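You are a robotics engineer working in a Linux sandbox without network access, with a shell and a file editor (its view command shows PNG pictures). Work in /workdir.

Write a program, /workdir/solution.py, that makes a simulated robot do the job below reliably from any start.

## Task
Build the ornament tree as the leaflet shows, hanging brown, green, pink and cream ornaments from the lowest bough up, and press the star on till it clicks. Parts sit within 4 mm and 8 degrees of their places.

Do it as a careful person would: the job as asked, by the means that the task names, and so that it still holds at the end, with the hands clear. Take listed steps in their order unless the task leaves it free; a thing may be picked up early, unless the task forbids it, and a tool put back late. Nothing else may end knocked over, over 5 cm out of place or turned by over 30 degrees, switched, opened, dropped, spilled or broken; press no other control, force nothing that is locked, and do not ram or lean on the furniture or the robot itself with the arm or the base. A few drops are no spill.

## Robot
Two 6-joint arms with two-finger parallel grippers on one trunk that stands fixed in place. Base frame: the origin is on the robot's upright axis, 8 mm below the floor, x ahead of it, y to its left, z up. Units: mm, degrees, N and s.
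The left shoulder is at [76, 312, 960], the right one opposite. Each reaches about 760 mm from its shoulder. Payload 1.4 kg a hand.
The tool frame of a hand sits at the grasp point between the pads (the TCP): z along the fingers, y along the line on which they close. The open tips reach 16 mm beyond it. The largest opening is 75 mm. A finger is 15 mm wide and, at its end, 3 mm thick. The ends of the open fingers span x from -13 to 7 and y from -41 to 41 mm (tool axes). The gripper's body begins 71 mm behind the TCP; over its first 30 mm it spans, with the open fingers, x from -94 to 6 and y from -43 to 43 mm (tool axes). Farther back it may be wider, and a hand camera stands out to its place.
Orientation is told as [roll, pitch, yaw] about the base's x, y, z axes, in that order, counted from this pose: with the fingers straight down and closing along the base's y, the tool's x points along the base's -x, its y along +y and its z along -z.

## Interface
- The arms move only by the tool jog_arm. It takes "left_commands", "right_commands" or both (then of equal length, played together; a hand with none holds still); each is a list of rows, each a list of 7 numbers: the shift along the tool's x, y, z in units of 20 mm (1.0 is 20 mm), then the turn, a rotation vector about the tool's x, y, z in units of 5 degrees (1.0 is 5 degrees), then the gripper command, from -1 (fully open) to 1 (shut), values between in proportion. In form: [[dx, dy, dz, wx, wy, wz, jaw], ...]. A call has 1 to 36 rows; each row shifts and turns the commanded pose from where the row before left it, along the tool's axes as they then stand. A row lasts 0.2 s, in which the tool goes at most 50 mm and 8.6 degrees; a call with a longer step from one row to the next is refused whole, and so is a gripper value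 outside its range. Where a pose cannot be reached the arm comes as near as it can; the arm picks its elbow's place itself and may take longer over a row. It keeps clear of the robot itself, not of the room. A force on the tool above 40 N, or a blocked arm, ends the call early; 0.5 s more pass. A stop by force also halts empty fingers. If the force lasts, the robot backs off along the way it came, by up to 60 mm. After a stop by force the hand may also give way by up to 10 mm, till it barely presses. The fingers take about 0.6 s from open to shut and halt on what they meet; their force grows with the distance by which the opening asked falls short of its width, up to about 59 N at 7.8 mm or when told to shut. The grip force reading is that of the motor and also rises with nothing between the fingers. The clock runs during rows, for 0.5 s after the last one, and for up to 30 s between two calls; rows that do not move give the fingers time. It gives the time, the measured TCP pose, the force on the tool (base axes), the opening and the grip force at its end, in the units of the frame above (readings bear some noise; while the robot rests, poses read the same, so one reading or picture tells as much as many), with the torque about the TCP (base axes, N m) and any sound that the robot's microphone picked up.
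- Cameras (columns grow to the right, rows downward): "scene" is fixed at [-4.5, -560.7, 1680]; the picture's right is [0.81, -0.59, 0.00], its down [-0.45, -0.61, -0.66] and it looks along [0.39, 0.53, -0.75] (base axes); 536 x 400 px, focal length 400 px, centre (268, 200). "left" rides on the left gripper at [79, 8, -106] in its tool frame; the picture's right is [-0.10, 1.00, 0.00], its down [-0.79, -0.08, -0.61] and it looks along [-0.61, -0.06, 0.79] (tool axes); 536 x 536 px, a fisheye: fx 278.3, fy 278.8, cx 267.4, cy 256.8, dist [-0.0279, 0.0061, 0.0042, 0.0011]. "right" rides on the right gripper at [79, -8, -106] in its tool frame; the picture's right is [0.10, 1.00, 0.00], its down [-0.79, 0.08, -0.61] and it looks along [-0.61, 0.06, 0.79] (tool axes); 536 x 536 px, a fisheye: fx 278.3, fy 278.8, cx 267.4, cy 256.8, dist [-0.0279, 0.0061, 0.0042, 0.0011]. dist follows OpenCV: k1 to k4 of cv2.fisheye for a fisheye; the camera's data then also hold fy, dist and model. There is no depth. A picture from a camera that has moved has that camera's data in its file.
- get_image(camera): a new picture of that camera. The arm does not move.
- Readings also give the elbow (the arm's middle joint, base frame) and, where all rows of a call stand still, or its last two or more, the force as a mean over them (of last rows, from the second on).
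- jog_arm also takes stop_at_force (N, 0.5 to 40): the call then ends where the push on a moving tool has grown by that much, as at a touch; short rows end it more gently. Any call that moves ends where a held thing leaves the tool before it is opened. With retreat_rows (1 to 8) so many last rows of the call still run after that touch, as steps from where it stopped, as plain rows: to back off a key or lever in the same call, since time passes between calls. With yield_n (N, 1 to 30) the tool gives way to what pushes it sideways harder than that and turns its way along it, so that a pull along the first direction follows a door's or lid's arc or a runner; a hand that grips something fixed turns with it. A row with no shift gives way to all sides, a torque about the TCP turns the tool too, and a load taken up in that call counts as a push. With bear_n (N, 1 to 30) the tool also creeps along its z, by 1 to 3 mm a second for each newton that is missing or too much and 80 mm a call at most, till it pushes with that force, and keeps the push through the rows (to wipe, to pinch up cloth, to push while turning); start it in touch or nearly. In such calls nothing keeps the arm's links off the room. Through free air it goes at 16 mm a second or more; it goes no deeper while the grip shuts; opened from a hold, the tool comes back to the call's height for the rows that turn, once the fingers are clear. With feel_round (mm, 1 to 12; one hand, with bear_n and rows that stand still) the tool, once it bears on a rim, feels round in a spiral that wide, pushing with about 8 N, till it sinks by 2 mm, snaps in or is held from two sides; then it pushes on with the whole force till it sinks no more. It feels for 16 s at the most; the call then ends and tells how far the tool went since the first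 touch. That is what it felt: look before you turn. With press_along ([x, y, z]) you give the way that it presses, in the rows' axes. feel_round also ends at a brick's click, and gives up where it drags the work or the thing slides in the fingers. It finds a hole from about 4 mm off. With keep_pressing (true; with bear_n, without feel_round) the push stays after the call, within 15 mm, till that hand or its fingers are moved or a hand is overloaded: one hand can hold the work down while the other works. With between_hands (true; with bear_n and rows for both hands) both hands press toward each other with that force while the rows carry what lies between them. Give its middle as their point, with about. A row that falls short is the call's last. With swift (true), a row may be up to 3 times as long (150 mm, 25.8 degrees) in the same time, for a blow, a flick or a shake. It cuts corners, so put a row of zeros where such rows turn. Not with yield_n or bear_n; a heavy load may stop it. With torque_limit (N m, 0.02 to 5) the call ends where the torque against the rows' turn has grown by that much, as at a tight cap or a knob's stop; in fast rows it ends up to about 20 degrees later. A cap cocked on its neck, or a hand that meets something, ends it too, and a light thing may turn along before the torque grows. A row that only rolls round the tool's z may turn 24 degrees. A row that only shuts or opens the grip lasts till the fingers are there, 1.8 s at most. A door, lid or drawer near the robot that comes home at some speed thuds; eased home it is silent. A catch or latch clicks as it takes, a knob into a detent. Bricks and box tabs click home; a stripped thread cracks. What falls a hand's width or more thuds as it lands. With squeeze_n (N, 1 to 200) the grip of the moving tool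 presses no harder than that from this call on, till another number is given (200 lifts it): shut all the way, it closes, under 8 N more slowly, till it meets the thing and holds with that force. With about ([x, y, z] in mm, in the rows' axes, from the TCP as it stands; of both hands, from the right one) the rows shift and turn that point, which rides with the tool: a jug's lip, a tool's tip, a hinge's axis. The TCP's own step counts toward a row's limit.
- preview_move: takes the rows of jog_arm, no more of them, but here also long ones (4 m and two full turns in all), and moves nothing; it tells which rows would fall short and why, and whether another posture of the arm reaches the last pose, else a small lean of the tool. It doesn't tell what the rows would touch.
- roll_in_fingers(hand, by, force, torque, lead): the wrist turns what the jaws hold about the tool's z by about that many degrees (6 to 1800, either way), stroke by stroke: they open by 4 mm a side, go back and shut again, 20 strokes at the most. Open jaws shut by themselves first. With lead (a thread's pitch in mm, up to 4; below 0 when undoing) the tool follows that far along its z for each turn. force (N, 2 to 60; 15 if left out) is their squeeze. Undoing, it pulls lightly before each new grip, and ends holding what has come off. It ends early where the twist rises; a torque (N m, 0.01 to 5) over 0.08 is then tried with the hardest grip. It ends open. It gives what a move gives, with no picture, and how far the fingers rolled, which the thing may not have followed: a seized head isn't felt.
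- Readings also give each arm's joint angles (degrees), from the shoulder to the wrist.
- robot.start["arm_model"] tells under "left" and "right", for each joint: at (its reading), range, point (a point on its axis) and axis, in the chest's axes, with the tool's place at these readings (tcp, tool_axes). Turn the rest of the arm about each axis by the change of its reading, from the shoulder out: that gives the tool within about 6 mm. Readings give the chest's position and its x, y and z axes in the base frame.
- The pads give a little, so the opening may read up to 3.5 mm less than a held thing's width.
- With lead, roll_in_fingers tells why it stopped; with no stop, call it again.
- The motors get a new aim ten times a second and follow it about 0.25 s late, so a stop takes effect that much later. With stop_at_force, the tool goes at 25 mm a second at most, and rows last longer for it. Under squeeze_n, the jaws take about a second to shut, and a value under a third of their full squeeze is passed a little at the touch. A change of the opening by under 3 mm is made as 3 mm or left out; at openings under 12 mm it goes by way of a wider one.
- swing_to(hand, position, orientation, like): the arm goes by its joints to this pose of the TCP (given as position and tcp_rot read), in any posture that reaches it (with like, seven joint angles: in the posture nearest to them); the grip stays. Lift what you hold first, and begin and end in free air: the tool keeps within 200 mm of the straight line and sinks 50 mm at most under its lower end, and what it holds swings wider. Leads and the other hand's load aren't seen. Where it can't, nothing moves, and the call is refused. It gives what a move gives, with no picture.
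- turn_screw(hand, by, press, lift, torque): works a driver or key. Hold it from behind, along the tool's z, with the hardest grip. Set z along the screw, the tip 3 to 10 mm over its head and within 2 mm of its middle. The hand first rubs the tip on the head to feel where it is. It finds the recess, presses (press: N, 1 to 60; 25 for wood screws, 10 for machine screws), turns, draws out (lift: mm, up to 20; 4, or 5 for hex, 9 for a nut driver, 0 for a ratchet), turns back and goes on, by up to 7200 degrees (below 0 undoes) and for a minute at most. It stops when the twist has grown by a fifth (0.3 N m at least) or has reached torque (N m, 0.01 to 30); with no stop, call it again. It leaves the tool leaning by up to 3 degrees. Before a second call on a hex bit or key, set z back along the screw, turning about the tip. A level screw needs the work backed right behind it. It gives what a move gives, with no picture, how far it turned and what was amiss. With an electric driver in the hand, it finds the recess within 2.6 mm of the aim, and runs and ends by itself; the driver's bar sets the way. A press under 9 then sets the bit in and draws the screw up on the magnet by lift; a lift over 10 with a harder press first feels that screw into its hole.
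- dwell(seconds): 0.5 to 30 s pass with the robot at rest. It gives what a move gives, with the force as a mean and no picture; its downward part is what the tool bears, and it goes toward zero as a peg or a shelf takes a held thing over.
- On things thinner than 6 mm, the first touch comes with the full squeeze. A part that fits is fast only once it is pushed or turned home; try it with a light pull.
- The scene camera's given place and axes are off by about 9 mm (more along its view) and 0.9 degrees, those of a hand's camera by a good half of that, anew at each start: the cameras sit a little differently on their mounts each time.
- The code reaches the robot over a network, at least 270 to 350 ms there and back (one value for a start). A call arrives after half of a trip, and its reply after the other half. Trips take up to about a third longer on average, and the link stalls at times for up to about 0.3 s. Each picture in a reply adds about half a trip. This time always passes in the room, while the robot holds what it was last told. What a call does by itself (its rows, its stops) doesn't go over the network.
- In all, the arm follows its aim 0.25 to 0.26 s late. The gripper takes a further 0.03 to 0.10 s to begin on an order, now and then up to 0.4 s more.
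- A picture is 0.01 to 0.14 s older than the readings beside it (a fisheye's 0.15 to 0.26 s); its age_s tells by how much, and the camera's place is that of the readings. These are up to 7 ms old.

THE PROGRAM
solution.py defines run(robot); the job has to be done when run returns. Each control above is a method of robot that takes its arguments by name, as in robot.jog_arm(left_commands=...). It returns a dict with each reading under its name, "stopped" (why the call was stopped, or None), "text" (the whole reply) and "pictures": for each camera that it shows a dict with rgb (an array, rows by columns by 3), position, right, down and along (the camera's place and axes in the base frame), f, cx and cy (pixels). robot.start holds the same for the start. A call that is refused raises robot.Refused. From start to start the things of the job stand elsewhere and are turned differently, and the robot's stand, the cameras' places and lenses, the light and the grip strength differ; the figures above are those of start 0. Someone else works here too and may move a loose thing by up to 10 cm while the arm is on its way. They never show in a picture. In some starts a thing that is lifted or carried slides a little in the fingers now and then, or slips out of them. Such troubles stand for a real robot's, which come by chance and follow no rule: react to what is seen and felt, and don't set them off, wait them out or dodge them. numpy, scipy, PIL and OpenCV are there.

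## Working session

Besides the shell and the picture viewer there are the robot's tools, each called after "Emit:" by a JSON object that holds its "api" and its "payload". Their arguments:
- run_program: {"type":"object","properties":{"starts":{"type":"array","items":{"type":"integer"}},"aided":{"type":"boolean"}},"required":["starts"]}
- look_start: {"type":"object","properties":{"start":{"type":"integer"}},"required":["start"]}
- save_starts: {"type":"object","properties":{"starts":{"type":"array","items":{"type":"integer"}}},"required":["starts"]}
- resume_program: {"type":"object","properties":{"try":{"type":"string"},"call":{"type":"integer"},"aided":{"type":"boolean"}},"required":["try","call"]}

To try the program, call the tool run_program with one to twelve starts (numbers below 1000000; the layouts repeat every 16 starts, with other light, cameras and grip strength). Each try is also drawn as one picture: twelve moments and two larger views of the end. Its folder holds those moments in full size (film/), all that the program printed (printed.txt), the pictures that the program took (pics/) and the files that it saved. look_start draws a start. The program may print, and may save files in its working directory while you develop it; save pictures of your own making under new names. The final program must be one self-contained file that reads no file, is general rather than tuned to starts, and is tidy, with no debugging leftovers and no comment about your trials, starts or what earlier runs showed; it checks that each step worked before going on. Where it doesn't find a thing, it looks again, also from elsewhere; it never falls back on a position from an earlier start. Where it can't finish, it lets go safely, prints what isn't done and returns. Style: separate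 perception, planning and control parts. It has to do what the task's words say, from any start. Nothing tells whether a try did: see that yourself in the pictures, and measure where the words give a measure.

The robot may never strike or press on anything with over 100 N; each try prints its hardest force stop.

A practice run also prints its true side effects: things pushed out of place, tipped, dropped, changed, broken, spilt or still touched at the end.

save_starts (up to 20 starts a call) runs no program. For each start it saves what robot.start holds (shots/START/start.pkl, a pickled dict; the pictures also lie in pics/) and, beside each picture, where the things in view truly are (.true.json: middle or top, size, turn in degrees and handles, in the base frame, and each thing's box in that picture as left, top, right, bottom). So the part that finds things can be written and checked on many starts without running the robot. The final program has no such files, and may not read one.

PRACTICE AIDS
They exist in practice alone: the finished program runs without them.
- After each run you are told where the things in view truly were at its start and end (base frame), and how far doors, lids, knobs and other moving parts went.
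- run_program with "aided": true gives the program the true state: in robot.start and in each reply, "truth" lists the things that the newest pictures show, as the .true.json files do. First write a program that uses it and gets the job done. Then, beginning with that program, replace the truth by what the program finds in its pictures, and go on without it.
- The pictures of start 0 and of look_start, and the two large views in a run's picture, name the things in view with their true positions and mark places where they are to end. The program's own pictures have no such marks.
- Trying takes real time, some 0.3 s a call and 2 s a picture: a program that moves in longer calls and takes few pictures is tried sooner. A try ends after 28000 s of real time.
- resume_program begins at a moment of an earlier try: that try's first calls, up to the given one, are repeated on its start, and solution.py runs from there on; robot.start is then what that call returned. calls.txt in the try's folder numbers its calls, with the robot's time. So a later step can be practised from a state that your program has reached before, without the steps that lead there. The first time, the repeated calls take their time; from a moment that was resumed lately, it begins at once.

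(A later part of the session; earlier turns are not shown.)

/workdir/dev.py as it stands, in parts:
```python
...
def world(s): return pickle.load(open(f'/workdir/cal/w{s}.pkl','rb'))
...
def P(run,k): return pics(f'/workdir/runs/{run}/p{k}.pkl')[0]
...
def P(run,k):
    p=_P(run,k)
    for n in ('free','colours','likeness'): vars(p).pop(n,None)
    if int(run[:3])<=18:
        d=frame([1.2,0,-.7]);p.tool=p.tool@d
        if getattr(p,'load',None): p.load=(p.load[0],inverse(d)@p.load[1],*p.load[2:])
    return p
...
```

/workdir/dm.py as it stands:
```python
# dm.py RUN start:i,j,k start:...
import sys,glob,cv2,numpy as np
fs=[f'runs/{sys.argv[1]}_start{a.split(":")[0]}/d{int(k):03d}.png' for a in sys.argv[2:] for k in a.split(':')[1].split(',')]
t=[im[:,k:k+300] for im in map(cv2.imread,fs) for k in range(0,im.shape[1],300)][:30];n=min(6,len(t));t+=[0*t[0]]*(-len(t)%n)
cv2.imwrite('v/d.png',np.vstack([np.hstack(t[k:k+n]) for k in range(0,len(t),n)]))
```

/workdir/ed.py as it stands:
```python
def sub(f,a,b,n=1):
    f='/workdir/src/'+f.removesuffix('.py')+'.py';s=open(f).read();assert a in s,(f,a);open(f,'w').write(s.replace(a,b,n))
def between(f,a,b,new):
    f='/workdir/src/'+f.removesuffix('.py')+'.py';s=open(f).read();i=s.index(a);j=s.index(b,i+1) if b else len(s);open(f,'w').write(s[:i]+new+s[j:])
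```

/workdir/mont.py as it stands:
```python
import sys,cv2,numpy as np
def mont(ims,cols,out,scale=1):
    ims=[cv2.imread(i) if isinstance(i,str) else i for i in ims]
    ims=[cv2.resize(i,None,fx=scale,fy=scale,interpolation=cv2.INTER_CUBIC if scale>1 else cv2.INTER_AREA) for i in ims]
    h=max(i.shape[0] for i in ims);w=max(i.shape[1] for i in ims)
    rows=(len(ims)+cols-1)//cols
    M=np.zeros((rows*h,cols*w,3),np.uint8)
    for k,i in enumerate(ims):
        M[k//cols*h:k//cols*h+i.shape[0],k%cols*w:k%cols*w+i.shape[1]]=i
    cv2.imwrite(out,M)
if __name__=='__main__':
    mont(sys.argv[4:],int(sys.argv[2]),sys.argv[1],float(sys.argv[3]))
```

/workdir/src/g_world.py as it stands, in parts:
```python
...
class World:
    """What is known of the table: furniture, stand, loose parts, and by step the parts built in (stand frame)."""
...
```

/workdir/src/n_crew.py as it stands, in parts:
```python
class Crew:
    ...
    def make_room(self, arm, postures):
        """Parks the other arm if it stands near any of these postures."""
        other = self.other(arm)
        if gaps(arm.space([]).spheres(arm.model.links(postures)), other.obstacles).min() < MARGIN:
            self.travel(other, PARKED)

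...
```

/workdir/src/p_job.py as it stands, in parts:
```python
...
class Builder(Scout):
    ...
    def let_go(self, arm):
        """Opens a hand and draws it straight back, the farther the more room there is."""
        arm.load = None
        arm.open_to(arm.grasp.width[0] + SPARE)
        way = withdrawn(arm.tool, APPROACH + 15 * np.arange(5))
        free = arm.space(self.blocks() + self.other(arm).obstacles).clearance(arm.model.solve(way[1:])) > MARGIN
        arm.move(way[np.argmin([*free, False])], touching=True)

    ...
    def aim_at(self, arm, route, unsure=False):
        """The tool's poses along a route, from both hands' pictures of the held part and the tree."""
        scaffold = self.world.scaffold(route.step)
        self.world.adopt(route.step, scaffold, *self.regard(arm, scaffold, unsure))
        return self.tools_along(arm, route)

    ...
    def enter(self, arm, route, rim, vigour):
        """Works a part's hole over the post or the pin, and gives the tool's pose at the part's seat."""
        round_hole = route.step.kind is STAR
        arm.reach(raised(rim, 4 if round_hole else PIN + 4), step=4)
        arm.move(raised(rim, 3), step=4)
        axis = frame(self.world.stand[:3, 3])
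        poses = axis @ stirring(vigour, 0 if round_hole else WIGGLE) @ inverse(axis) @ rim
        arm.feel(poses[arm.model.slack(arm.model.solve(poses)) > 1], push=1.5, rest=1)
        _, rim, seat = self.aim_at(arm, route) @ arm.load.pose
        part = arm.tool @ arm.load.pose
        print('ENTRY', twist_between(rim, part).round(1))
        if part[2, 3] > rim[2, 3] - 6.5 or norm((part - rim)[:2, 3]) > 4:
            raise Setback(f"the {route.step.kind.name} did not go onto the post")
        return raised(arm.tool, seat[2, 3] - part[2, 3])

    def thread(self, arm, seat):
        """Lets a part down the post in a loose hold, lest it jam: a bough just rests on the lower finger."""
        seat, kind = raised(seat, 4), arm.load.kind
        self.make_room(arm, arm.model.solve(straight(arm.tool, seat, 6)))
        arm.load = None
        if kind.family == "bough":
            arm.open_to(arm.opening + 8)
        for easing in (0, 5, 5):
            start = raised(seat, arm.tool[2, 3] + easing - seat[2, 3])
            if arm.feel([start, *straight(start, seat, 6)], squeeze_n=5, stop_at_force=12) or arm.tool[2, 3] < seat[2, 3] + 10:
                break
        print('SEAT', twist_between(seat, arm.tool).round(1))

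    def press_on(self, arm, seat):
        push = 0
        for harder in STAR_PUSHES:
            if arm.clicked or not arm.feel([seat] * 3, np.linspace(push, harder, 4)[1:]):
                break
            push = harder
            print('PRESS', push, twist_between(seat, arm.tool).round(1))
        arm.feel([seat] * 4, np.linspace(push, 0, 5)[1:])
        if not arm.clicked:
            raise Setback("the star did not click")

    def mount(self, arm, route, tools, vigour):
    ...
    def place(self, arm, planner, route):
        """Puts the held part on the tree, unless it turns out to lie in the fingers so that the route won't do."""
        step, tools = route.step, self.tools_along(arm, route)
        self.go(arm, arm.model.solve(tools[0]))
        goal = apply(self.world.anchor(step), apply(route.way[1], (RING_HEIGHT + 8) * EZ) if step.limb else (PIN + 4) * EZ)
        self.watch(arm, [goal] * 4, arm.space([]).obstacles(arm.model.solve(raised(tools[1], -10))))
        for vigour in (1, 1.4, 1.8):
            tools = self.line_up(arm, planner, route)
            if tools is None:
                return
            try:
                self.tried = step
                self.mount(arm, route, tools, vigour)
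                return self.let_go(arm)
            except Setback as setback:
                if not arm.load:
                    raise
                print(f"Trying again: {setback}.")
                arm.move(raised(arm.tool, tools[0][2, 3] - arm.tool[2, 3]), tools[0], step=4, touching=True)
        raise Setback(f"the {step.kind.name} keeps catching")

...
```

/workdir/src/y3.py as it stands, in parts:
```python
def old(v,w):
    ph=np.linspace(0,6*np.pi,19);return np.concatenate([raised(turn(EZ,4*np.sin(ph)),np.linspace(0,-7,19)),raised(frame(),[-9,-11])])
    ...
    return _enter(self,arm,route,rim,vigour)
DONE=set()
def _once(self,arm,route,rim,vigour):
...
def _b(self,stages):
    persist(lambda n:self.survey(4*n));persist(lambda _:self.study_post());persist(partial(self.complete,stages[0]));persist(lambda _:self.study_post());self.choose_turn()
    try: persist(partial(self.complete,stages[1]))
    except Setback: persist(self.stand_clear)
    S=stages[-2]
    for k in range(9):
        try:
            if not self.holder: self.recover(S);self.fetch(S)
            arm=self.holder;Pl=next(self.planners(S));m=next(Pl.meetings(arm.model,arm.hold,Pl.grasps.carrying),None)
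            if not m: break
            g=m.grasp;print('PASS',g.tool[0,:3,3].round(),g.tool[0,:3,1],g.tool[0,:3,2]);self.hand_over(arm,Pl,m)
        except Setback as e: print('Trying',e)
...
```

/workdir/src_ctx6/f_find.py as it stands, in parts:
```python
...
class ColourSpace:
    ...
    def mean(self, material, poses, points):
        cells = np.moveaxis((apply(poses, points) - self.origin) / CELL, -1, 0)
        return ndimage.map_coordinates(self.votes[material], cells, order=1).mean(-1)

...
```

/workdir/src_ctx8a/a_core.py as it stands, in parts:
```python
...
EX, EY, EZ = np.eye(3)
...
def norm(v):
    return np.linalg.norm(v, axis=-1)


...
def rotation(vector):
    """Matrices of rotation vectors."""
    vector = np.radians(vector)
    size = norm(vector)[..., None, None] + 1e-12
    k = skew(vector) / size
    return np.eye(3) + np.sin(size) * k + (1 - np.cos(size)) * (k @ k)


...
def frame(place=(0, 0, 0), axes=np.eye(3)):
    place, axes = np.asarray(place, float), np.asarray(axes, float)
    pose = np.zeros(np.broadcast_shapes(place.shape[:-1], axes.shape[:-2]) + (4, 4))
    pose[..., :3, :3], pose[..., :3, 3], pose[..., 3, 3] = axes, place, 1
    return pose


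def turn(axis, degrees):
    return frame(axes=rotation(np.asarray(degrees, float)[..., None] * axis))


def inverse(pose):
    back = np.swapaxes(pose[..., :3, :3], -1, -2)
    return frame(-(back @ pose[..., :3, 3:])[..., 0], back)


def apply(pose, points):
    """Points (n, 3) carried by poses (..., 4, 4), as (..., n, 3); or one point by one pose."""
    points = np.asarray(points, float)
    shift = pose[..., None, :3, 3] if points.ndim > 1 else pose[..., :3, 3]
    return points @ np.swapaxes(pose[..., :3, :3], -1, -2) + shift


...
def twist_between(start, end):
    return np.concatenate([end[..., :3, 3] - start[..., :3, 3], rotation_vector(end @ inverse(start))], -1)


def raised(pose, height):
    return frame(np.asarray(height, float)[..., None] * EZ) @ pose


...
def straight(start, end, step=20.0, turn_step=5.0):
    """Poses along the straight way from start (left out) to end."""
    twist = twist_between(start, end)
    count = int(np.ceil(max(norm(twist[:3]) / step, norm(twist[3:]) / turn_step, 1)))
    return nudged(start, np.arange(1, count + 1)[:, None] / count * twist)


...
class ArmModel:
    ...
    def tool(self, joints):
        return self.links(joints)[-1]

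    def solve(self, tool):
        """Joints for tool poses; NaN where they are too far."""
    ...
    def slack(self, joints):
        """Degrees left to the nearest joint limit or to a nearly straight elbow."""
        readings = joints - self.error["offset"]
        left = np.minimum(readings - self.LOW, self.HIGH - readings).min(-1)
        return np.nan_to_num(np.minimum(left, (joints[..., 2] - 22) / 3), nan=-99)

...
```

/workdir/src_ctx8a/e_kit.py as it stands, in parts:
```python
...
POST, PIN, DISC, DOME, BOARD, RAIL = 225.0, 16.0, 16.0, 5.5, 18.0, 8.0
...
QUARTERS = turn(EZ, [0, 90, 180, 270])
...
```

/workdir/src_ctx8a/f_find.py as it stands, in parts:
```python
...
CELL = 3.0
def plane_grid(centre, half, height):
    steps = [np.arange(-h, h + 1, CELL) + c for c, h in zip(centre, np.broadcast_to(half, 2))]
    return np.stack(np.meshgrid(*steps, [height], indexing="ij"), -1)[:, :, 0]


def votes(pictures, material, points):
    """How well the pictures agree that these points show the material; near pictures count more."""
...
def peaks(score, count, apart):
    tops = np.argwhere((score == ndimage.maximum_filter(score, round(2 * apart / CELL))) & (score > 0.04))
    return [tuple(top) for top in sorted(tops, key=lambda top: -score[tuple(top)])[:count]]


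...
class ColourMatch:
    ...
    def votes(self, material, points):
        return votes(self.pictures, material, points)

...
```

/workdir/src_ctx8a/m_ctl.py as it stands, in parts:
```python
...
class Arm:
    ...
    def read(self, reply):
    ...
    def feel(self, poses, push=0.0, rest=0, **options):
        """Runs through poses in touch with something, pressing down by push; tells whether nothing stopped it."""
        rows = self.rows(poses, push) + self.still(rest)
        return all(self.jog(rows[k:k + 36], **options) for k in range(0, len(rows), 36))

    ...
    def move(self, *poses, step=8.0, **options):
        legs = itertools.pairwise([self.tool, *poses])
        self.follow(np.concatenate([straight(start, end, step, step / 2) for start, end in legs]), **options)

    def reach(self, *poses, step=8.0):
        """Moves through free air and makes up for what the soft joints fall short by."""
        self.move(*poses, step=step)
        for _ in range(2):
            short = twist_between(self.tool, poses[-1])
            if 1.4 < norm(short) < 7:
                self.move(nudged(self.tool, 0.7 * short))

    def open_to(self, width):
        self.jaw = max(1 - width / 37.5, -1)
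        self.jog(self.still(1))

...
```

```bash
cd /workdir && tail -3 runs/021_start18/log.txt | cut -c1-100; cat > /tmp/g.py <<'EOF'
import re,glob,numpy as np,collections
for d in sorted(glob.glob('runs/021_start*')):
    R=collections.defaultdict(list);last=None
    for l in open(d+'/log.txt'):
        if l.startswith('Trying'): print(l.strip())
        if l.startswith('EXP'):
            w=l.split();v=np.array([float(x) for x in re.findall(r'-?\d+\.\d*',l[l.index('['):])]);R[w[1],w[2]].append([*v[:8],0 if last is None else np.linalg.norm(v[8:]-last)]);last=v[8:]
    for k,v in R.items():
        v=np.array(v);print(d[-2:],*k,f'{(v[:,2]<-6.5).sum()}/{len(v)}','z',v[:7,2].round().astype(int),'read',v[:7,6].round().astype(int),'piv',abs(v[:,7]).mean().round(1),'walk',np.median(v[:,8]).round(1))
EOF
python3 /tmp/g.py
```

```text
        [ 0. ,  0. ,  1. , -7.5],
        [ 0. ,  0. ,  0. ,  1. ]]]), limb=None)

Trying again: the place of the longest bough is not to be seen.
18 trunk old 7/7 z [-12 -14 -13 -12 -12 -12 -12] read [-14 -15 -14 -14 -14 -14 -14] piv 0.3 walk 0.6
18 trunk s1 7/7 z [-14 -14 -14 -12 -10 -14 -12] read [-15 -16 -16 -14 -13 -15 -14] piv 0.8 walk 0.3
18 trunk s1p0 7/7 z [-12 -12 -12 -15 -12 -12 -13] read [-14 -13 -14 -16 -15 -14 -14] piv 0.5 walk 0.6
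18 trunk s15 7/7 z [-14 -14 -12 -13 -12 -10 -12] read [-15 -16 -14 -14 -14 -14 -14] piv 0.7 walk 0.3
18 trunk peck 7/7 z [-14 -12 -12 -13 -12 -14 -14] read [-16 -15 -13 -15 -14 -15 -16] piv 0.5 walk 0.5
18 bough old 1/2 z [ -2 -14] read [ -5 -18] piv 0.0 walk 2.0
18 bough s1 0/2 z [-1 40] read [ -7 -18] piv 0.2 walk 5.4
18 bough s1p0 1/2 z [ -1 -12] read [ -8 -16] piv 0.0 walk 1.1
18 bough s15 1/2 z [-7 40] read [-14 -20] piv 0.2 walk 7.8
18 bough peck 2/2 z [-11 -11] read [-16 -15] piv 0.2 walk 0.5
Trying again: the longest bough did not go onto the post.
22 trunk old 7/7 z [-15 -10 -14 -12 -14  -8 -19] read [-16 -12 -14 -15 -16 -12 -18] piv 0.1 walk 0.8
22 trunk s1 7/7 z [-14  -9 -13 -16 -14 -12 -13] read [-15 -14 -14 -17 -15 -14 -15] piv 0.6 walk 0.2
22 trunk s1p0 6/7 z [-11  -9 -11  -2 -13 -13 -15] read [-13 -13 -13  -6 -13 -14 -13] piv 1.0 walk 0.5
22 trunk s15 7/7 z [-10 -10 -10 -10 -14  -8 -15] read [-13 -13 -12 -14 -14 -13 -14] piv 0.5 walk 1.6
22 trunk peck 7/7 z [-13 -13 -12 -13 -13 -12 -12] read [-16 -14 -14 -16 -15 -14 -12] piv 0.2 walk 0.9
22 bough old 5/7 z [-11  -3 -10 -12 -11  -2 -11] read [-13  -4 -14 -14 -14  -8 -14] piv 0.2 walk 1.9
22 bough s1 6/7 z [-13  -4 -10  -8 -11  -8 -13] read [-15  -9 -15 -14 -15 -13 -17] piv 0.1 walk 3.7
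22 bough s1p0 4/7 z [ -9  -4 -12 -13  -3  -3 -14] read [-12  -8 -16 -15 -15 -16 -15] piv 0.1 walk 0.6
22 bough s15 4/7 z [ -8  -6 -10  -8  -6  -5 -13] read [-10 -11 -13 -10 -11  -9 -25] piv 0.2 walk 1.6
22 bough peck 4/7 z [-12  -9  -7  -2  -2  -3 -13] read [-13 -13 -10 -15 -12  -9 -17] piv 0.1 walk 3.3
Trying again: a pose is out of reach.
23 trunk old 7/7 z [-11 -15 -11 -10 -14 -14 -12] read [-16 -18 -15 -14 -15 -17 -15] piv 0.9 walk 0.5
23 trunk s1 7/7 z [-11 -13 -10 -11 -14 -13 -12] read [-14 -17 -15 -15 -14 -15 -15] piv 0.9 walk 1.3
23 trunk s1p0 6/7 z [-13 -10 -11   0 -11 -12 -10] read [-14 -14 -16  -4 -14 -15 -14] piv 1.3 walk 0.4
23 trunk s15 6/7 z [-12 -11  -9   0 -14 -13 -13] read [-14 -13 -13  -8 -16 -16 -16] piv 1.5 walk 0.4
23 trunk peck 6/7 z [-12 -11 -13   0 -11 -15 -10] read [-15 -15 -17  -6 -15 -16 -15] piv 0.6 walk 0.6
23 bough old 4/7 z [-11 -10  -4  -4  -4  -7 -11] read [-16 -14 -10  -8 -15 -14 -14] piv 0.2 walk 0.8
23 bough s1 3/7 z [-11 -10  -4  -4  -4  -4  -9] read [-14 -20 -17 -10 -16 -10 -13] piv 0.1 walk 1.1
23 bough s1p0 1/7 z [ -4  -4  -3  -4  12  -4 -10] read [ -9  -9 -11 -16  -4 -11 -13] piv 0.2 walk 0.9
23 bough s15 2/7 z [-4 -9 -8 -4 -4 -4 -4] read [-16 -15 -20 -15 -16 -11  -8] piv 0.2 walk 0.6
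23 bough peck 2/7 z [-9 -8 -5 -4 -4 -4 -2] read [-13 -21 -10 -15 -10 -12  -8] piv 0.2 walk 0.6
```

```bash
cd /workdir && for s in 18 23; do grep -E "^(PASS|EXP bough|shot)" runs/021_start$s/log.txt | awk '/^shot/{n=$2;next}{print "#"n,$0}' | sed 's/  */ /g;s/EXP bough//' | grep -A40 PASS | awk -v s=$s 'NR<=12 || (s==23 && NR>=22 && NR<=26) || NR>=34' ; done; grep -B6 "out of reach" runs/021_start23/log.txt | cut -c1-140 | grep -v rivals
```

```text
#79 PASS -3.6 [-27. 5. -0.] [0. 0. 1.] [ 0.03 -1. 0. ]
#84  old [-1.3 0. -1.5 2.5 -1. -3. ] -5.4 -0.0 [462.5 282.3]
#86  s1 [-0.3 0.1 -1. 2.2 -1.1 -2.5] -7.4 -0.2 [463.3 281.5]
#88  s1p0 [-0.3 -0. -1.2 2. -1. -2.4] -8.1 -0.0 [463.1 281.8]
#90  s15 [-0.6 -0.6 -7.1 0.5 -0.2 -0.8] -13.8 -0.4 [461.1 285.5]
#92  peck [ -1.5 -0.5 -10.9 0.2 0.1 -2.3] -16.1 -0.3 [460.6 286.3]
#94  old [ -0.5 -0.9 -13.9 -0.7 0.6 -0.8] -17.7 -0.1 [458.7 287.8]
#96  s1 [-4. 13.8 39.7 11.6 -3.3 -2.6] -18.4 -0.1 [460.9 278.4]
#98  s1p0 [ -0.6 -0.8 -11.7 -0.3 0.1 -0.6] -15.9 -0.1 [459.9 279.9]
#100  s15 [-1.4 13.5 40. 11. -3. -2.8] -20.3 0.0 [461.9 268.7]
#102  peck [ -0.6 -0.2 -10.8 0.1 -0.1 -1.2] -15.2 0.0 [462. 268.6]
#79 PASS -4.0 [36. -5. 0.] [ 0. -0. -1.] [-0.29 0.96 -0. ]
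#85  old [ 0.9 -0.9 -10.8 0.4 -0.1 -1.9] -16.3 0.1 [512.9 143.5]
#87  s1 [ 1.3 -1. -10.8 0.3 0. -1.4] -14.4 -0.2 [512. 145.]
#89  s1p0 [-0.7 -0.1 -3.7 1.7 -0.6 -2.7] -8.6 0.2 [510.6 147.5]
#91  s15 [ 0.2 -0.5 -4.1 1.8 -1.2 -1.8] -15.9 -0.1 [510. 147.3]
#93  peck [ 1.1 -1.1 -9.4 0.7 0.8 -2.5] -13.2 -0.3 [509.7 147.8]
#95  old [ 1.5 -1.6 -10.4 0.1 -0.4 -1.4] -13.7 -0.4 [508.3 149.5]
#97  s1 [ 0.9 -1.4 -9.6 0.7 0.2 -1.5] -19.7 -0.2 [506.5 151.7]
#99  s1p0 [-0.2 -1.3 -4.1 1.3 -1.1 -1.9] -9.4 -0.1 [506.7 152. ]
#101  s15 [ 0.9 -1.1 -9. -0. -2.6 -1.7] -14.6 -0.2 [506.2 152.4]
#103  peck [ 0.8 -0.9 -8. 0.2 -0.9 -1.7] -20.7 -0.4 [506.2 152.7]
#105  old [-0.2 -0.7 -3.8 1.4 -0.9 -1.6] -9.6 -0.1 [505.6 152.9]
#125  old [-0. -0.9 -4.1 1.3 -0.3 -1.8] -15.4 -0.1 [505.3 155. ]
#127  s1 [-0.3 -1.3 -3.7 1.2 -0.6 -1.6] -16.1 -0.1 [505.3 155. ]
#129  s1p0 [-1.4 0.9 11.6 3.9 -3. -1.2] -4.0 0.3 [506.3 154.4]
#131  s15 [ 0.5 -1. -4.1 -0.1 -1.9 -1.9] -16.0 -0.4 [505.8 154.7]
#133  peck [ 0.2 -1. -4. 1.6 0.3 -1.8] -10.0 -0.2 [505.1 155. ]
#149  s1p0 [ 1. -0.7 -9.6 0.7 -0.7 -1.9] -13.1 0.4 [502. 162.6]
#151  s15 [ 0.2 0. -4.3 1.6 -0.8 -2.1] -8.4 0.2 [502.1 163.6]
#153  peck [ 0.3 -0.4 -2.3 -0.3 -1.1 -1. ] -7.9 0.1 [503.2 161.5]
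  1635 r n32  [481.8 138.4 966.6] lead [-0.6  3.7 -3.5 -1.   0.5  0.4] F [-2. -7.  2.] w 11.1 
shot 155 aim_at 0.73 fir0.88 wire0.13 hole0.74 | 0.88 wood0.93 walnut0.77 | 0.79 grey0.81
   inhand [ 0.2 -0.5 -0.1  1.8 -0.  -0.2] discord [-0.   0.2 -1. ]
   limb 0.88 [-0.7 -0.   0.5  0.  -0.  -0. ]
ENTRY [ 1.6 -1.4 -9.7 -0.2 -1.9 -0.2]
  1638 r n1  [481.  138.4 961.4] lead [ 0.2  3.6  1.7 -0.3 -0.1  0.1] F [ 2.  4. -3.] w 19.1 
Trying again: a pose is out of reach.
```

```bash
cd /workdir && python3 dm.py 021 18:84,94,96 23:85,89,125; grep -B9 "^shot 96 " runs/021_start18/log.txt | cut -c1-140 | grep -v "rivals\|limb"
```

```text
EXP bough old [ -0.5  -0.9 -13.9  -0.7   0.6  -0.8] -17.7 -0.1 [458.7 287.8]
  1116 r n11  [450.3 261.5 990.2] lead [-1.6 -2.2 30.4  6.4 -3.  -0.7] F [ 2.  5. -8.] w 11.1 
shot 95 aim_at 0.79 fir0.90 wire0.53 hole0.02 | 0.76 wood0.82 walnut0.57 | 0.71 grey0.74
   inhand [-0.8  0.2  0.4  0.1 -0.2  0.3] discord [ 0.7 -1.4  2.6]
  1120 r n6  [ 450.6  261.5 1001.9] lead [-0.8  0.6 18.9  7.2 -1.4  0.5] F [ -4. -10. -11.] w 10.9 
  1122 r n6  [ 449.   259.5 1052.5] lead [  1.7   6.2 -49.2 -13.3   4.    0. ] F [ 1.  2. -1.] w 10.9 
  1130 r n36  [ 450.   263.8 1034.1] lead [  0.6   1.9 -49.4 -13.1   4.    0.6] F [ 0. -1.  1.] w 10.9 
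shot 96 aim_at 0.86 fir0.88 wire0.69 | 0.46 wood0.32 walnut0.58 | 0.68 grey0.69
```

View /workdir/v/d.png

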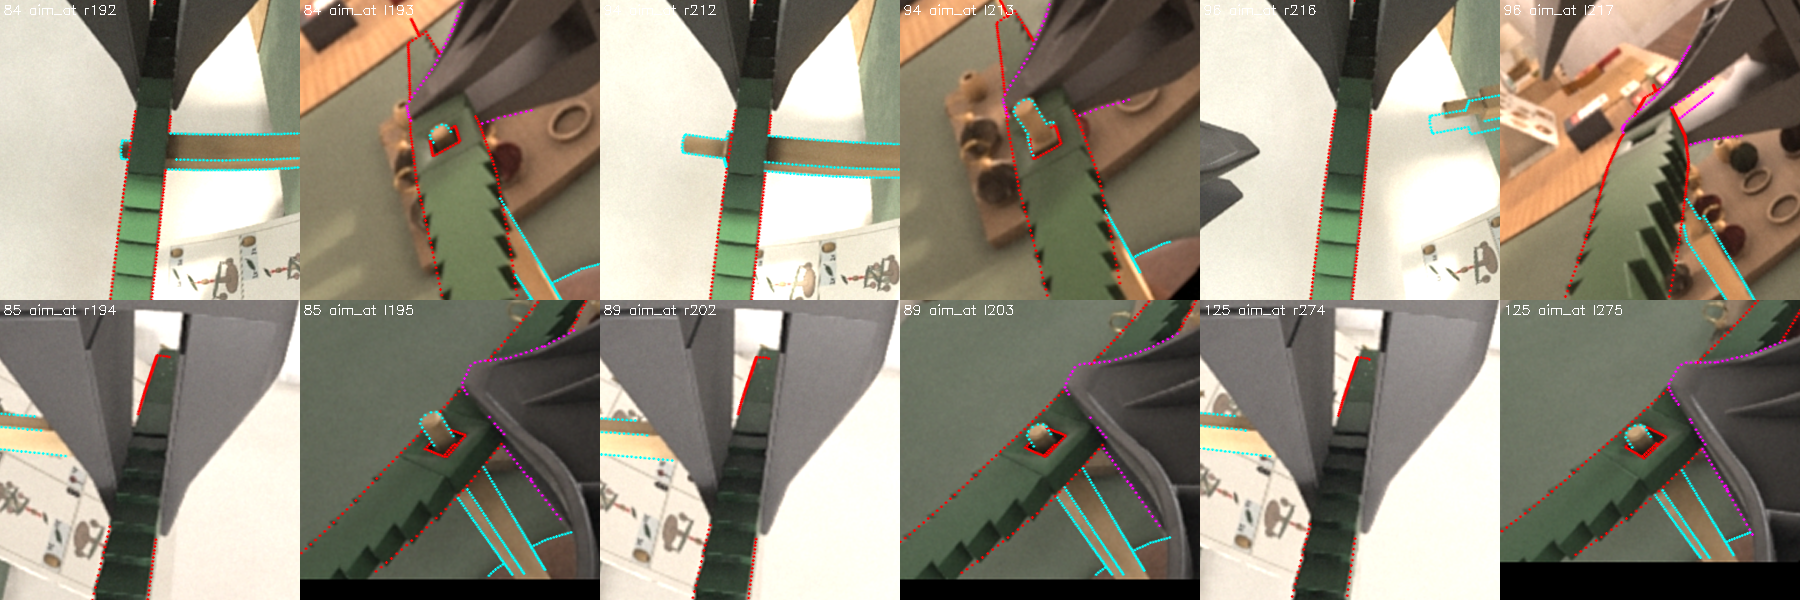

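```bash
cd /workdir && cat > /tmp/e.py <<'EOF'
from ed import *
between('p_job','    def thread(self','    def press_on','''    def thread(self, arm, seat):
        """Lets a part down the post, as far as the arm can, in a hold too loose to jam: a bough just rests on the lower finger."""
        way = straight(arm.tool, raised(seat, 4), 6)
        way = way[np.minimum.accumulate(arm.model.slack(arm.model.solve(way))) > 1]
        self.make_room(arm, np.vstack([arm.joints, arm.model.solve(way)]))
        kind, arm.load = arm.load.kind, None
        if kind.family == "bough":
            arm.open_to(arm.opening + 8)
        for easing in (0, 4, 4):
            way = way[way[:, 2, 3] < arm.tool[2, 3] - 2 * easing]
            if not len(way) or arm.feel([raised(arm.tool, easing), *way], squeeze_n=5, stop_at_force=12):
                break
        print('SEAT', twist_between(seat, arm.tool).round(1))

''')
sub('p_job','''                self.mount(arm, route, tools, vigour)
                return self.let_go(arm)
            except Setback as setback:
                if not arm.load:
                    raise
''','''                self.mount(arm, route, tools, vigour)
                return self.let_go(arm)
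            except Setback as setback:
                if not arm.load:
                    return self.let_go(arm)
''')
sub('p_job','rim[2, 3] - 6.5','rim[2, 3] - 4.8')
EOF
PYTHONPATH=. python3 /tmp/e.py
python3 - <<'EOF'
s=open('/workdir/src/y3.py').read()
i=s.index('def old');j=s.index('DONE=set()')
s=s[:i]+'''def old(d,amp=4):
    ph=np.linspace(0,6*np.pi,19);return np.concatenate([raised(frame(),[3]),raised(turn(EZ,amp*np.sin(ph)),np.linspace(0,-7,19)),raised(frame(),[-8,-9])])
def tilt(d,T,side=2.5,amp=3):
    k=np.arange(31);f=lambda *v:np.interp(k,[0,4,10,25,30],v)
    return frame(f(1.3,1.3,-side,-side,0)[:,None]*d+f(3,-2,-2.5,-5,-9)[:,None]*EZ)@turn(np.cross(EZ,d),f(T,T,T,-2,0))@turn(EZ,f(0,0,amp,amp,0)*np.sin(k*np.pi/3))
_enter=Builder.enter
def _e(self,arm,route,rim,vigour):
    rng=np.random.default_rng(3);bough=route.step.kind.family=='bough'
    D=(self.world.stand@QUARTERS@turn(EZ,45))[:,:3,0];d=D[np.argmax(D@(apply(rim,np.array([-44,0,-166.]))-self.world.stand[:3,3]))]
    for k in range(9 if bough else 3):
        off=frame(1.0*rotation(rng.uniform(0,360)*EZ)@EX)@turn(EZ,rng.choice([-1.5,1.5]))
        for name,P in(('old',old(d)),('t4',tilt(d,4)),('t7',tilt(d,7,3.5,4)),('t4b',tilt(-d,5))):
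            axis=frame(self.world.stand[:3,3]);P=axis@off@P@inverse(axis)@rim;P=P[arm.model.slack(arm.model.solve(P))>1]
            if len(P)<10: continue
            arm.reach(raised(rim,PIN+4),step=6);arm.move(raised(rim,10),P[0],step=4);z=arm.tool[2,3]
            arm.feel(P,push=1.5,rest=1);p0=arm.load.pose
            t=self.aim_at(arm,route)
            print('EXP',route.step.kind.family,name,twist_between(t[1]@arm.load.pose,arm.tool@arm.load.pose).round(1),float(len(P)),round(twist_between(p0,arm.load.pose)[4],1),self.world.stand[:2,3].round(1))
            arm.feel(raised(t[1],[-5,-2,1,4,7]),push=-1.5)
            for _ in range(2): arm.move(t[0],step=5,touching=True,rest=1);t=self.aim_at(arm,route) if _==0 else t
            rim=t[1]
    return _enter(self,arm,route,rim,vigour)
'''+s[j:]
s=s.replace("    S=stages[-2]\n","    S=stages[-2];World.anchor=lambda self,step:self.stand\n")
open('/workdir/src/y3.py','w').write(s)
EOF
./mk.sh 3600 src/[a-z]_*.py src/x.py src/y3.py
```

```text
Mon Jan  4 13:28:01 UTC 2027
```

Emit:
{"api": "run_program", "payload": {"starts": [18,22,23]}}

```text
start 18: the program ran to its end; ended at 2300 s after 1032 calls; force stops 2, the hardest at 47 N; side effects: none; picture: runs/022_start18/film.png
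truly, at the start (base frame, mm): ornament tree stand middle [466.0, 286.0, 876.0], turned 3.0 degrees; turned trunk middle [317.0, -88.0, 798.0], turned -60.0 degrees; longest fir bough middle [475.0, 590.0, 781.0], turned -86.0 degrees; little brown paper ball middle [321.0, 57.0, 804.0], turned -84.0 degrees; little brown paper ball middle [329.0, -22.0, 804.0], turned -84.0 degrees; trunk bead middle [414.0, -109.0, 783.0], turned -84.0 degrees; long fir bough middle [412.0, 586.0, 781.0], turned -86.0 degrees; little green paper ball middle [368.0, -231.0, 766.0], turned -135.0 degrees; little green paper ball middle [399.0, -58.0, 804.0], turned -168.0 degrees; trunk bead middle [479.0, -103.0, 783.0], turned -84.0 degrees; short fir bough middle [349.0, 581.0, 781.0], turned -86.0 degrees; little pink paper drop middle [468.0, 72.0, 804.0], turned -84.0 degrees; little pink paper drop middle [476.0, -7.0, 804.0], turned -84.0 degrees; trunk bead middle [544.0, -96.0, 783.0], turned -84.0 degrees; shortest fir bough middle [282.0, 632.0, 781.0], turned -86.0 degrees; little cream paper drop middle [542.0, 80.0, 804.0], turned -84.0 degrees
truly, at the end (base frame, mm): ornament tree stand middle [550.0, 247.0, 876.0], turned -32.0 degrees; turned trunk middle [550.0, 248.0, 802.0], turned -32.0 degrees; longest fir bough middle [550.0, 247.0, 842.0], turned 56.0 degrees; little brown paper ball middle [321.0, 57.0, 804.0], turned -84.0 degrees; little brown paper ball middle [329.0, -23.0, 804.0], turned -84.0 degrees; trunk bead middle [415.0, -109.0, 783.0], turned -84.0 degrees; long fir bough middle [412.0, 586.0, 781.0], turned -86.0 degrees; little green paper ball middle [368.0, -231.0, 766.0], turned -135.0 degrees; little green paper ball middle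 [399.0, -59.0, 804.0], turned -168.0 degrees; trunk bead middle [479.0, -103.0, 783.0], turned -84.0 degrees; short fir bough middle [349.0, 581.0, 781.0], turned -86.0 degrees; little pink paper drop middle [469.0, 71.0, 804.0], turned -84.0 degrees; little pink paper drop middle [477.0, -8.0, 804.0], turned -84.0 degrees; trunk bead middle [544.0, -96.0, 783.0], turned -84.0 degrees; shortest fir bough middle [282.0, 632.0, 781.0], turned -86.0 degrees; little cream paper drop middle [365.0, 150.0, 779.0], turned -177.0 degrees

start 22: the program ran to its end; ended at 1802 s after 835 calls; force stops 0; side effects: none; picture: runs/022_start22/film.png
truly, at the start (base frame, mm): ornament tree stand middle [327.0, 204.0, 874.0], turned 113.0 degrees; turned trunk middle [331.0, -173.0, 796.0], turned -92.0 degrees; longest fir bough middle [399.0, 476.0, 778.0], turned -93.0 degrees; little brown paper ball middle [252.0, 49.0, 763.0], turned 19.0 degrees; little brown paper ball middle [257.0, -230.0, 801.0], turned -36.0 degrees; trunk bead middle [338.0, -225.0, 781.0], turned -77.0 degrees; long fir bough middle [336.0, 479.0, 778.0], turned -93.0 degrees; little green paper ball middle [298.0, -55.0, 801.0], turned -77.0 degrees; little green paper ball middle [481.0, -311.0, 763.0], turned -140.0 degrees; trunk bead middle [401.0, -211.0, 781.0], turned -77.0 degrees; short fir bough middle [273.0, 483.0, 778.0], turned -93.0 degrees; little pink paper drop middle [370.0, -39.0, 802.0], turned -77.0 degrees; little pink paper drop middle [387.0, -117.0, 802.0], turned -77.0 degrees; trunk bead middle [465.0, -197.0, 781.0], turned -77.0 degrees; shortest fir bough middle [214.0, 542.0, 778.0], turned -93.0 degrees; little cream paper drop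 middle [442.0, -22.0, 802.0], turned -77.0 degrees
truly, at the end (base frame, mm): ornament tree stand middle [382.0, 132.0, 874.0], turned 72.0 degrees; turned trunk middle [382.0, 132.0, 800.0], turned -108.0 degrees; longest fir bough middle [381.0, 132.0, 839.0], turned -108.0 degrees; little brown paper ball middle [252.0, 49.0, 763.0], turned 19.0 degrees; little brown paper ball middle [257.0, -230.0, 801.0], turned -36.0 degrees; trunk bead middle [338.0, -225.0, 781.0], turned -77.0 degrees; long fir bough middle [336.0, 479.0, 778.0], turned -93.0 degrees; little green paper ball middle [298.0, -55.0, 801.0], turned -77.0 degrees; little green paper ball middle [481.0, -311.0, 763.0], turned -140.0 degrees; trunk bead middle [401.0, -211.0, 781.0], turned -77.0 degrees; short fir bough middle [273.0, 483.0, 778.0], turned -93.0 degrees; little pink paper drop middle [370.0, -39.0, 802.0], turned -77.0 degrees; little pink paper drop middle [387.0, -117.0, 802.0], turned -77.0 degrees; trunk bead middle [465.0, -197.0, 781.0], turned -77.0 degrees; shortest fir bough middle [214.0, 542.0, 778.0], turned -93.0 degrees; little cream paper drop middle [476.0, 298.0, 783.0], turned -82.0 degrees

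start 23: the program ran to its end; ended at 1851 s after 874 calls; force stops 0; side effects: none; picture: runs/022_start23/film.png
truly, at the start (base frame, mm): ornament tree stand middle [522.0, 140.0, 860.0], turned 168.0 degrees; turned trunk middle [335.0, -225.0, 782.0], turned 108.0 degrees; longest fir bough middle [551.0, 508.0, 764.0], turned -85.0 degrees; little brown paper ball middle [352.0, 76.0, 749.0], turned -3.0 degrees; little brown paper ball middle [340.0, -161.0, 787.0], turned 99.0 degrees; trunk bead middle [431.0, -215.0, 767.0], turned -94.0 degrees; long fir bough middle [489.0, 503.0, 764.0], turned -85.0 degrees; little green paper ball middle [441.0, -41.0, 787.0], turned -94.0 degrees; little green paper ball middle [435.0, -120.0, 787.0], turned -94.0 degrees; trunk bead middle [496.0, -220.0, 767.0], turned -94.0 degrees; short fir bough middle [426.0, 497.0, 764.0], turned -85.0 degrees; little pink paper drop middle [515.0, -46.0, 787.0], turned -94.0 degrees; little pink paper drop middle [509.0, -126.0, 787.0], turned -94.0 degrees; trunk bead middle [560.0, -225.0, 767.0], turned -94.0 degrees; shortest fir bough middle [358.0, 547.0, 764.0], turned -85.0 degrees; little cream paper drop middle [589.0, -51.0, 787.0], turned -94.0 degrees
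truly, at the end (base frame, mm): ornament tree stand middle [494.0, 156.0, 860.0], turned 168.0 degrees; turned trunk middle [495.0, 156.0, 786.0], turned 78.0 degrees; longest fir bough middle [495.0, 156.0, 825.0], turned 78.0 degrees; little brown paper ball middle [352.0, 76.0, 749.0], turned -3.0 degrees; little brown paper ball middle [340.0, -161.0, 787.0], turned 99.0 degrees; trunk bead middle [431.0, -215.0, 767.0], turned -94.0 degrees; long fir bough middle [489.0, 503.0, 764.0], turned -85.0 degrees; little green paper ball middle [441.0, -41.0, 787.0], turned -94.0 degrees; little green paper ball middle [435.0, -120.0, 787.0], turned -94.0 degrees; trunk bead middle [496.0, -220.0, 767.0], turned -94.0 degrees; short fir bough middle [426.0, 497.0, 764.0], turned -85.0 degrees; little pink paper drop middle [515.0, -46.0, 787.0], turned -94.0 degrees; little pink paper drop middle [509.0, -126.0, 787.0], turned -94.0 degrees; trunk bead middle [560.0, -225.0, 767.0], turned -94.0 degrees; shortest fir bough middle [358.0, 547.0, 764.0], turned -85.0 degrees; little cream paper drop middle [640.0, -252.0, 747.0], turned 70.0 degrees
```

```bash
cd /workdir && sed -i "s/021_start/022_start/;s/'read',v\[:7,6\].round().astype(int)/'n',v[:,6].min()/;s/v\[:7,2\]/v[:,2]/" /tmp/g.py && python3 /tmp/g.py; for s in 18 22 23; do grep -E "^(GRIP|!!)" runs/022_start$s/log.txt | sed -E 's/lead \[[^]]*\]//;s/[(),]//g' | cut -c1-150; echo; done
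```

```text
Trying again: the right arm was held up on its way.
Trying again: the stand is not to be seen.
Trying again: the stand is not to be seen.
Trying again: the stand is not to be seen.
Trying the left arm was held up on its way
Trying the left arm was held up on its way
18 trunk old 3/3 z [-9 -9 -8] n 22.0 piv 0.8 walk 0.8
18 trunk t4 3/3 z [-10  -9 -10] n 31.0 piv 0.4 walk 1.1
18 trunk t7 3/3 z [ -9 -10  -9] n 31.0 piv 0.7 walk 0.9
18 trunk t4b 3/3 z [-10 -10 -10] n 31.0 piv 2.4 walk 1.9
18 bough old 7/9 z [-11 -11   0 -12   0 -12 -13 -12 -12] n 22.0 piv 0.1 walk 0.9
18 bough t4 4/9 z [ -1 -12  -9  53  -1 -12  46  52  -8] n 31.0 piv 0.3 walk 3.4
18 bough t7 8/9 z [  0 -10 -11 -10  -9 -10  -9 -12 -10] n 31.0 piv 0.3 walk 3.1
18 bough t4b 2/9 z [-13   0   1   0  -1  -1 -11   0   0] n 31.0 piv 0.1 walk 2.1
22 trunk old 3/3 z [-12  -7 -11] n 22.0 piv 0.1 walk 0.6
22 trunk t4 3/3 z [-15 -15 -15] n 31.0 piv 0.2 walk 0.6
22 trunk t7 3/3 z [-13 -13 -13] n 31.0 piv 0.4 walk 0.9
22 trunk t4b 3/3 z [-11 -10 -10] n 31.0 piv 0.2 walk 0.5
22 bough old 9/9 z [-10 -10 -10 -10 -12 -10 -12 -10 -10] n 22.0 piv 0.2 walk 3.0
22 bough t4 9/9 z [ -8 -10 -11 -10 -11 -11 -13 -11 -10] n 31.0 piv 0.2 walk 2.6
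22 bough t7 9/9 z [ -8 -10 -10 -12 -11 -11 -13 -14 -10] n 31.0 piv 0.2 walk 1.6
22 bough t4b 8/9 z [ -9  -9 -12 -10 -11 -10 -12  -9  -2] n 31.0 piv 0.2 walk 2.9
Trying again: the longest bough did not go onto the post.
Trying again: the longest bough did not go onto the post.
23 trunk old 3/3 z [-12 -10  -8] n 22.0 piv 0.4 walk 0.1
23 trunk t4 3/3 z [-11 -14 -13] n 31.0 piv 0.2 walk 1.5
23 trunk t7 3/3 z [-15 -14 -12] n 31.0 piv 0.5 walk 0.6
23 trunk t4b 3/3 z [-11 -11 -10] n 31.0 piv 2.0 walk 1.8
23 bough old 7/9 z [-14 -10 -11 -11 -10 -12   0 -10  -1] n 22.0 piv 0.4 walk 2.5
23 bough t4 8/9 z [ 55 -13 -11 -12 -11  -9 -14  -9 -12] n 31.0 piv 0.2 walk 1.6
23 bough t7 6/9 z [  1  54 -10 -10  -9 -11   0 -10 -10] n 31.0 piv 0.3 walk 2.0
23 bough t4b 7/9 z [ -9  -2  -9  -7   0 -10 -11 -12  -9] n 31.0 piv 0.5 walk 1.2
!!1403 r n25 {'squeeze_n': 5 'stop_at_force': 12} [399.5 260.8 861.1]  F [-1. -3.  2.] w 19.1 right hand out of reach approached as far as the arm can
!!1404 r n3 {'squeeze_n': 5 'stop_at_force': 12} [400.1 260.4 860.6]  F [-2. -2.  0.] w 19.1 right hand out of reach approached as far as the arm can:
!!1406 r n3 {'squeeze_n': 5 'stop_at_force': 12} [400.6 259.9 859.6]  F [-1. -3.  1.] w 19.1 right hand out of reach approached as far as the arm can:
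!!1408 r n6  [401.  260.  859.6]  F [-0. -2.  2.] w 23.1 right hand out of reach approached as far as the arm can: row 1 row 1: the arm would meet the
!!1411 r n6  [401.  260.  859.6]  F [-1. -2.  1.] w 23.1 right hand out of reach approached as far as the arm can: row 1 row 1: the arm would meet the
!!2082 l n10  [570.6  31.3 898.5]  F [ 2. -3.  7.] w 74.4 stopped in row 9 left hand: the force on the tool passed its limit at 47 N the readings are 
!!2250 l n15  [531.  108.4 851.6]  F [-4. -2.  8.] w 74.5 the left wrist leant on something up to 27 N stopped in row 11 left hand: the force on the t
!!2253 l n11  [561.7  45.3 888.1]  F [-4.  1.  0.] w 74.8 the left wrist leant on something up to 7 N
GRIP [40.0 5.2 40.0 5.7 40.0 5.1 40.0 5.1]

GRIP [40.2 4.1 40.2 4.5 40.2 3.9 40.2 4.0]
GRIP [42.6 2.8 42.6 2.8 42.6 2.7 42.6 2.5]
GRIP [41.1 5.6 41.1 5.8 41.1 5.0 41.1 5.1]
GRIP [39.6 4.3 39.6 4.3 39.6 4.6 39.6 4.0]
GRIP [40.2 4.9 40.2 5.4 40.2 4.7 40.2 4.8]
GRIP [39.9 4.4 39.9 4.7 39.9 4.9 39.9 4.2]
GRIP [42.9 2.5 42.9 2.5 42.9 2.2 42.9 2.7]
GRIP [41.1 7.0 41.1 6.2 41.1 6.2 41.1 6.9]
GRIP [42.3 3.1 42.3 2.9 42.3 2.7 42.3 3.1]

GRIP [40.3 9.8 39.9 7.8 39.9 7.6 39.9 7.9]
GRIP [42.6 3.3 42.6 3.2 42.6 2.9 42.6 3.3]
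GRIP [42.8 4.8 42.8 5.0 42.8 5.1 42.8 4.6]
GRIP [42.6 4.9 42.6 5.5 42.6 4.5 42.6 5.5]
GRIP [40.7 5.2 40.9 5.5 40.9 5.1 40.9 5.1]
GRIP [42.6 2.9 42.6 3.2 42.6 3.0 42.6 3.3]
GRIP [41.2 6.5 41.2 6.3 41.2 7.3 41.4 7.1]
GRIP [39.7 5.1 39.7 4.8 39.7 4.7 39.7 5.0]
GRIP [42.4 3.0 42.4 3.2 42.4 3.1 42.4 3.1]
GRIP [40.5 5.7 40.5 5.9 40.5 5.9 40.5 6.6]
```

```bash
cd /workdir && grep -B7 -A22 '^!!1403' runs/022_start18/log.txt | grep -v "rivals\|limb\|inhand" | sed -E 's/lead \[[^]]*\]//;s/right hand out of reach, approached as far as the arm can//' | cut -c1-190; sed -n '/^def find_stand/,/^def /p' src/f_find.py; grep -B4 "stand is not to be seen" runs/022_start18/log.txt | cut -c1-120 | head -6
```

```text
  1385 r n5  [399.3 259.  998.9]  F [ 0. -2.  0.] w 10.9 
  1393 r n36  [399.1 260.1 980.8]  F [ 1. -1.  2.] w 10.9 
shot 111 aim_at 0.83 fir0.90 wire0.89 hole0.00 | 0.85 wood0.92 walnut0.72 | 0.52 grey0.56
ENTRY [  0.1   0.2 -11.5  -0.2   0.2   1.1]
  1397 r n1  [399.  259.2 976.7]  F [1. 1. 0.] w 19.1 
!!1403 r n25 {'squeeze_n': 5, 'stop_at_force': 12} [399.5 260.8 861.1]  F [-1. -3.  2.] w 19.1 : row 22 (row 22: the arm would meet the robot's body; short by 4.0 mm and 0.0 degrees)
!!1404 r n3 {'squeeze_n': 5, 'stop_at_force': 12} [400.1 260.4 860.6]  F [-2. -2.  0.] w 19.1 : row 2 (row 2: the arm would meet the robot's body; short by 13.0 mm and 0.0 degrees)
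!!1406 r n3 {'squeeze_n': 5, 'stop_at_force': 12} [400.6 259.9 859.6]  F [-1. -3.  1.] w 19.1 : row 2 (row 2: the arm would meet the robot's body; short by 13.0 mm and 0.0 degrees)
SEAT [ 1.5 -0.3 21.8  0.5 -0.2  0.1]
  1407 r n1  [401.  260.  859.6]  F [-1. -2.  1.] w 23.1 
!!1408 r n6  [401.  260.  859.6]  F [-0. -2.  2.] w 23.1 : row 1 (row 1: the arm would meet the robot's body; short by 6.0 mm and 1.0 degrees)
  1410 r n1  [401.  260.  859.6]  F [-1. -2.  1.] w 23.1 
!!1411 r n6  [401.  260.  859.6]  F [-1. -2.  1.] w 23.1 : row 1 (row 1: the arm would meet the robot's body; short by 7.0 mm and 0.0 degrees)
Trying again: the right arm was held up on its way.
   trip 3 0 top 1102.0 
  1419 r n36  [ 227.2 -429.7 1096.1]  F [1. 0. 1.] w 23.1 
  1422 l n11  [ 321.   220.1 1060.2]  F [ 1. -1.  1.] w 32.1 
  1425 l n8  [ 437.1  173.  1042.9]  F [-2.  2. -2.] w 32.1 
  1428 l n8  [ 370.8  168.8 1089.2]  F [ 0. -0.  1.] w 32.1 
  1435 l n26  [ 263.3  217.5 1069.8]  F [ 1. -0.  0.] w 32.1 
shot 112 square_up 0.02 wood0.02 walnut0.00
  1443 l n26  [ 212.5  427.8 1101.8]  F [ 0. -0. -2.] w 32.1 
  1444 r n2  [ 226.  -426.  1101.5]  F [ 0. -1.  3.] w 23.1 
  1446 l n1  [ 212.4  428.2 1101.7]  F [-0.  0. -1.] w 74.8 
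  1448 l n7  [ 289.5  406.7 1066.8]  F [-1. -0. -2.] w 74.8 
  1452 l n12  [ 418.7  415.  1066.3]  F [-2. -0. -1.] w 74.8 
  1455 l n8  [ 453.5  274.1 1101.8]  F [-2. -0. -0.] w 74.8 
def find_stand(pictures, shape=STAND):
    """The pose of the post's shoulder, and the pictures that it was found in."""
    grid = plane_grid((450, 100), (350, 550), 750)
    disc = ndimage.gaussian_filter(votes(pictures, "walnut", grid), 35 / CELL)
    post = sum(votes(pictures, "wood", grid + height * EZ) for height in (90, 130, 170, 210)) / 4
    for top in peaks(np.sqrt(disc * ndimage.gaussian_filter(post, 1)), 3, 40):
        start = frame(grid[top] + POST * EZ)
        views = showing(pictures, apply(start, np.linspace(0, -POST, 8)[:, None] * EZ), 10)
        guesses = [Guess(shape, raised(start, z) @ turn(EZ, yaw), (10, 10, 20, 2, 2, 20))
                   for z, yaw in zip(itertools.cycle((0, -8, 8)), range(0, 180, 10 if shape.wires else 60))]
        best = best_fit(guesses, views, 14)
        if best.support > 0.4:
            return best.pose, views
    raise Setback("the stand is not to be seen")


def find_table(pictures, height):
  1540 r n17  [ 228.7 -427.  1103.8] lead [-0.9 -0.7 -0.3 -0.2  0.1 -0.3] F [ 0. -0.  2.] w 75.0 
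   rivals [0.11 0.11 0.11] [ -2.3  14.6 -16.7  -9.1   6.8 131.8]
   rivals [0.02 0.02 0.02] [-10.5 -15.3  -7.6  -1.5  -6.1  77.2]
   rivals [0.08 0.1  0.11] [ -2.2  -6.1  15.9   2.3  -2.3 103.7]
Trying again: the stand is not to be seen.
--
```

```bash
cd /workdir && cat > t40.py <<'EOF'
exec(open('dev.py').read())
run='022_start18';N=max(int(f[1:-4]) for f in os.listdir('runs/'+run) if re.fullmatch(r'p\d+\.pkl',f))
k=next(k for k in range(200,N) if norm(P(run,k).tool[:3,3]-[289.5,406.7,1066.8])<4);A=[P(run,j) for j in range(k,k+21)]
grid = plane_grid((450, 100), (350, 550), 750)
disc = ndimage.gaussian_filter(votes(A, "walnut", grid), 35 / CELL);post = sum(votes(A, "wood", grid + h * EZ) for h in (90, 130, 170, 210)) / 4
print([grid[t] for t in peaks(np.sqrt(disc * ndimage.gaussian_filter(post, 1)), 3, 40)],[grid[t] for t in peaks(disc, 3, 40)])
cv2.imwrite('v/d.png',np.hstack([A[j].rgb[...,::-1] for j in(2,6)]))
EOF
timeout 300 python3 t40.py
```

```text
[array([466., 165., 750.]), array([ 283., -423.,  750.]), array([460.,  36., 750.])] [array([ 232., -450.,  750.]), array([466., 114., 750.]), array([ 184., -276.,  750.])]
```

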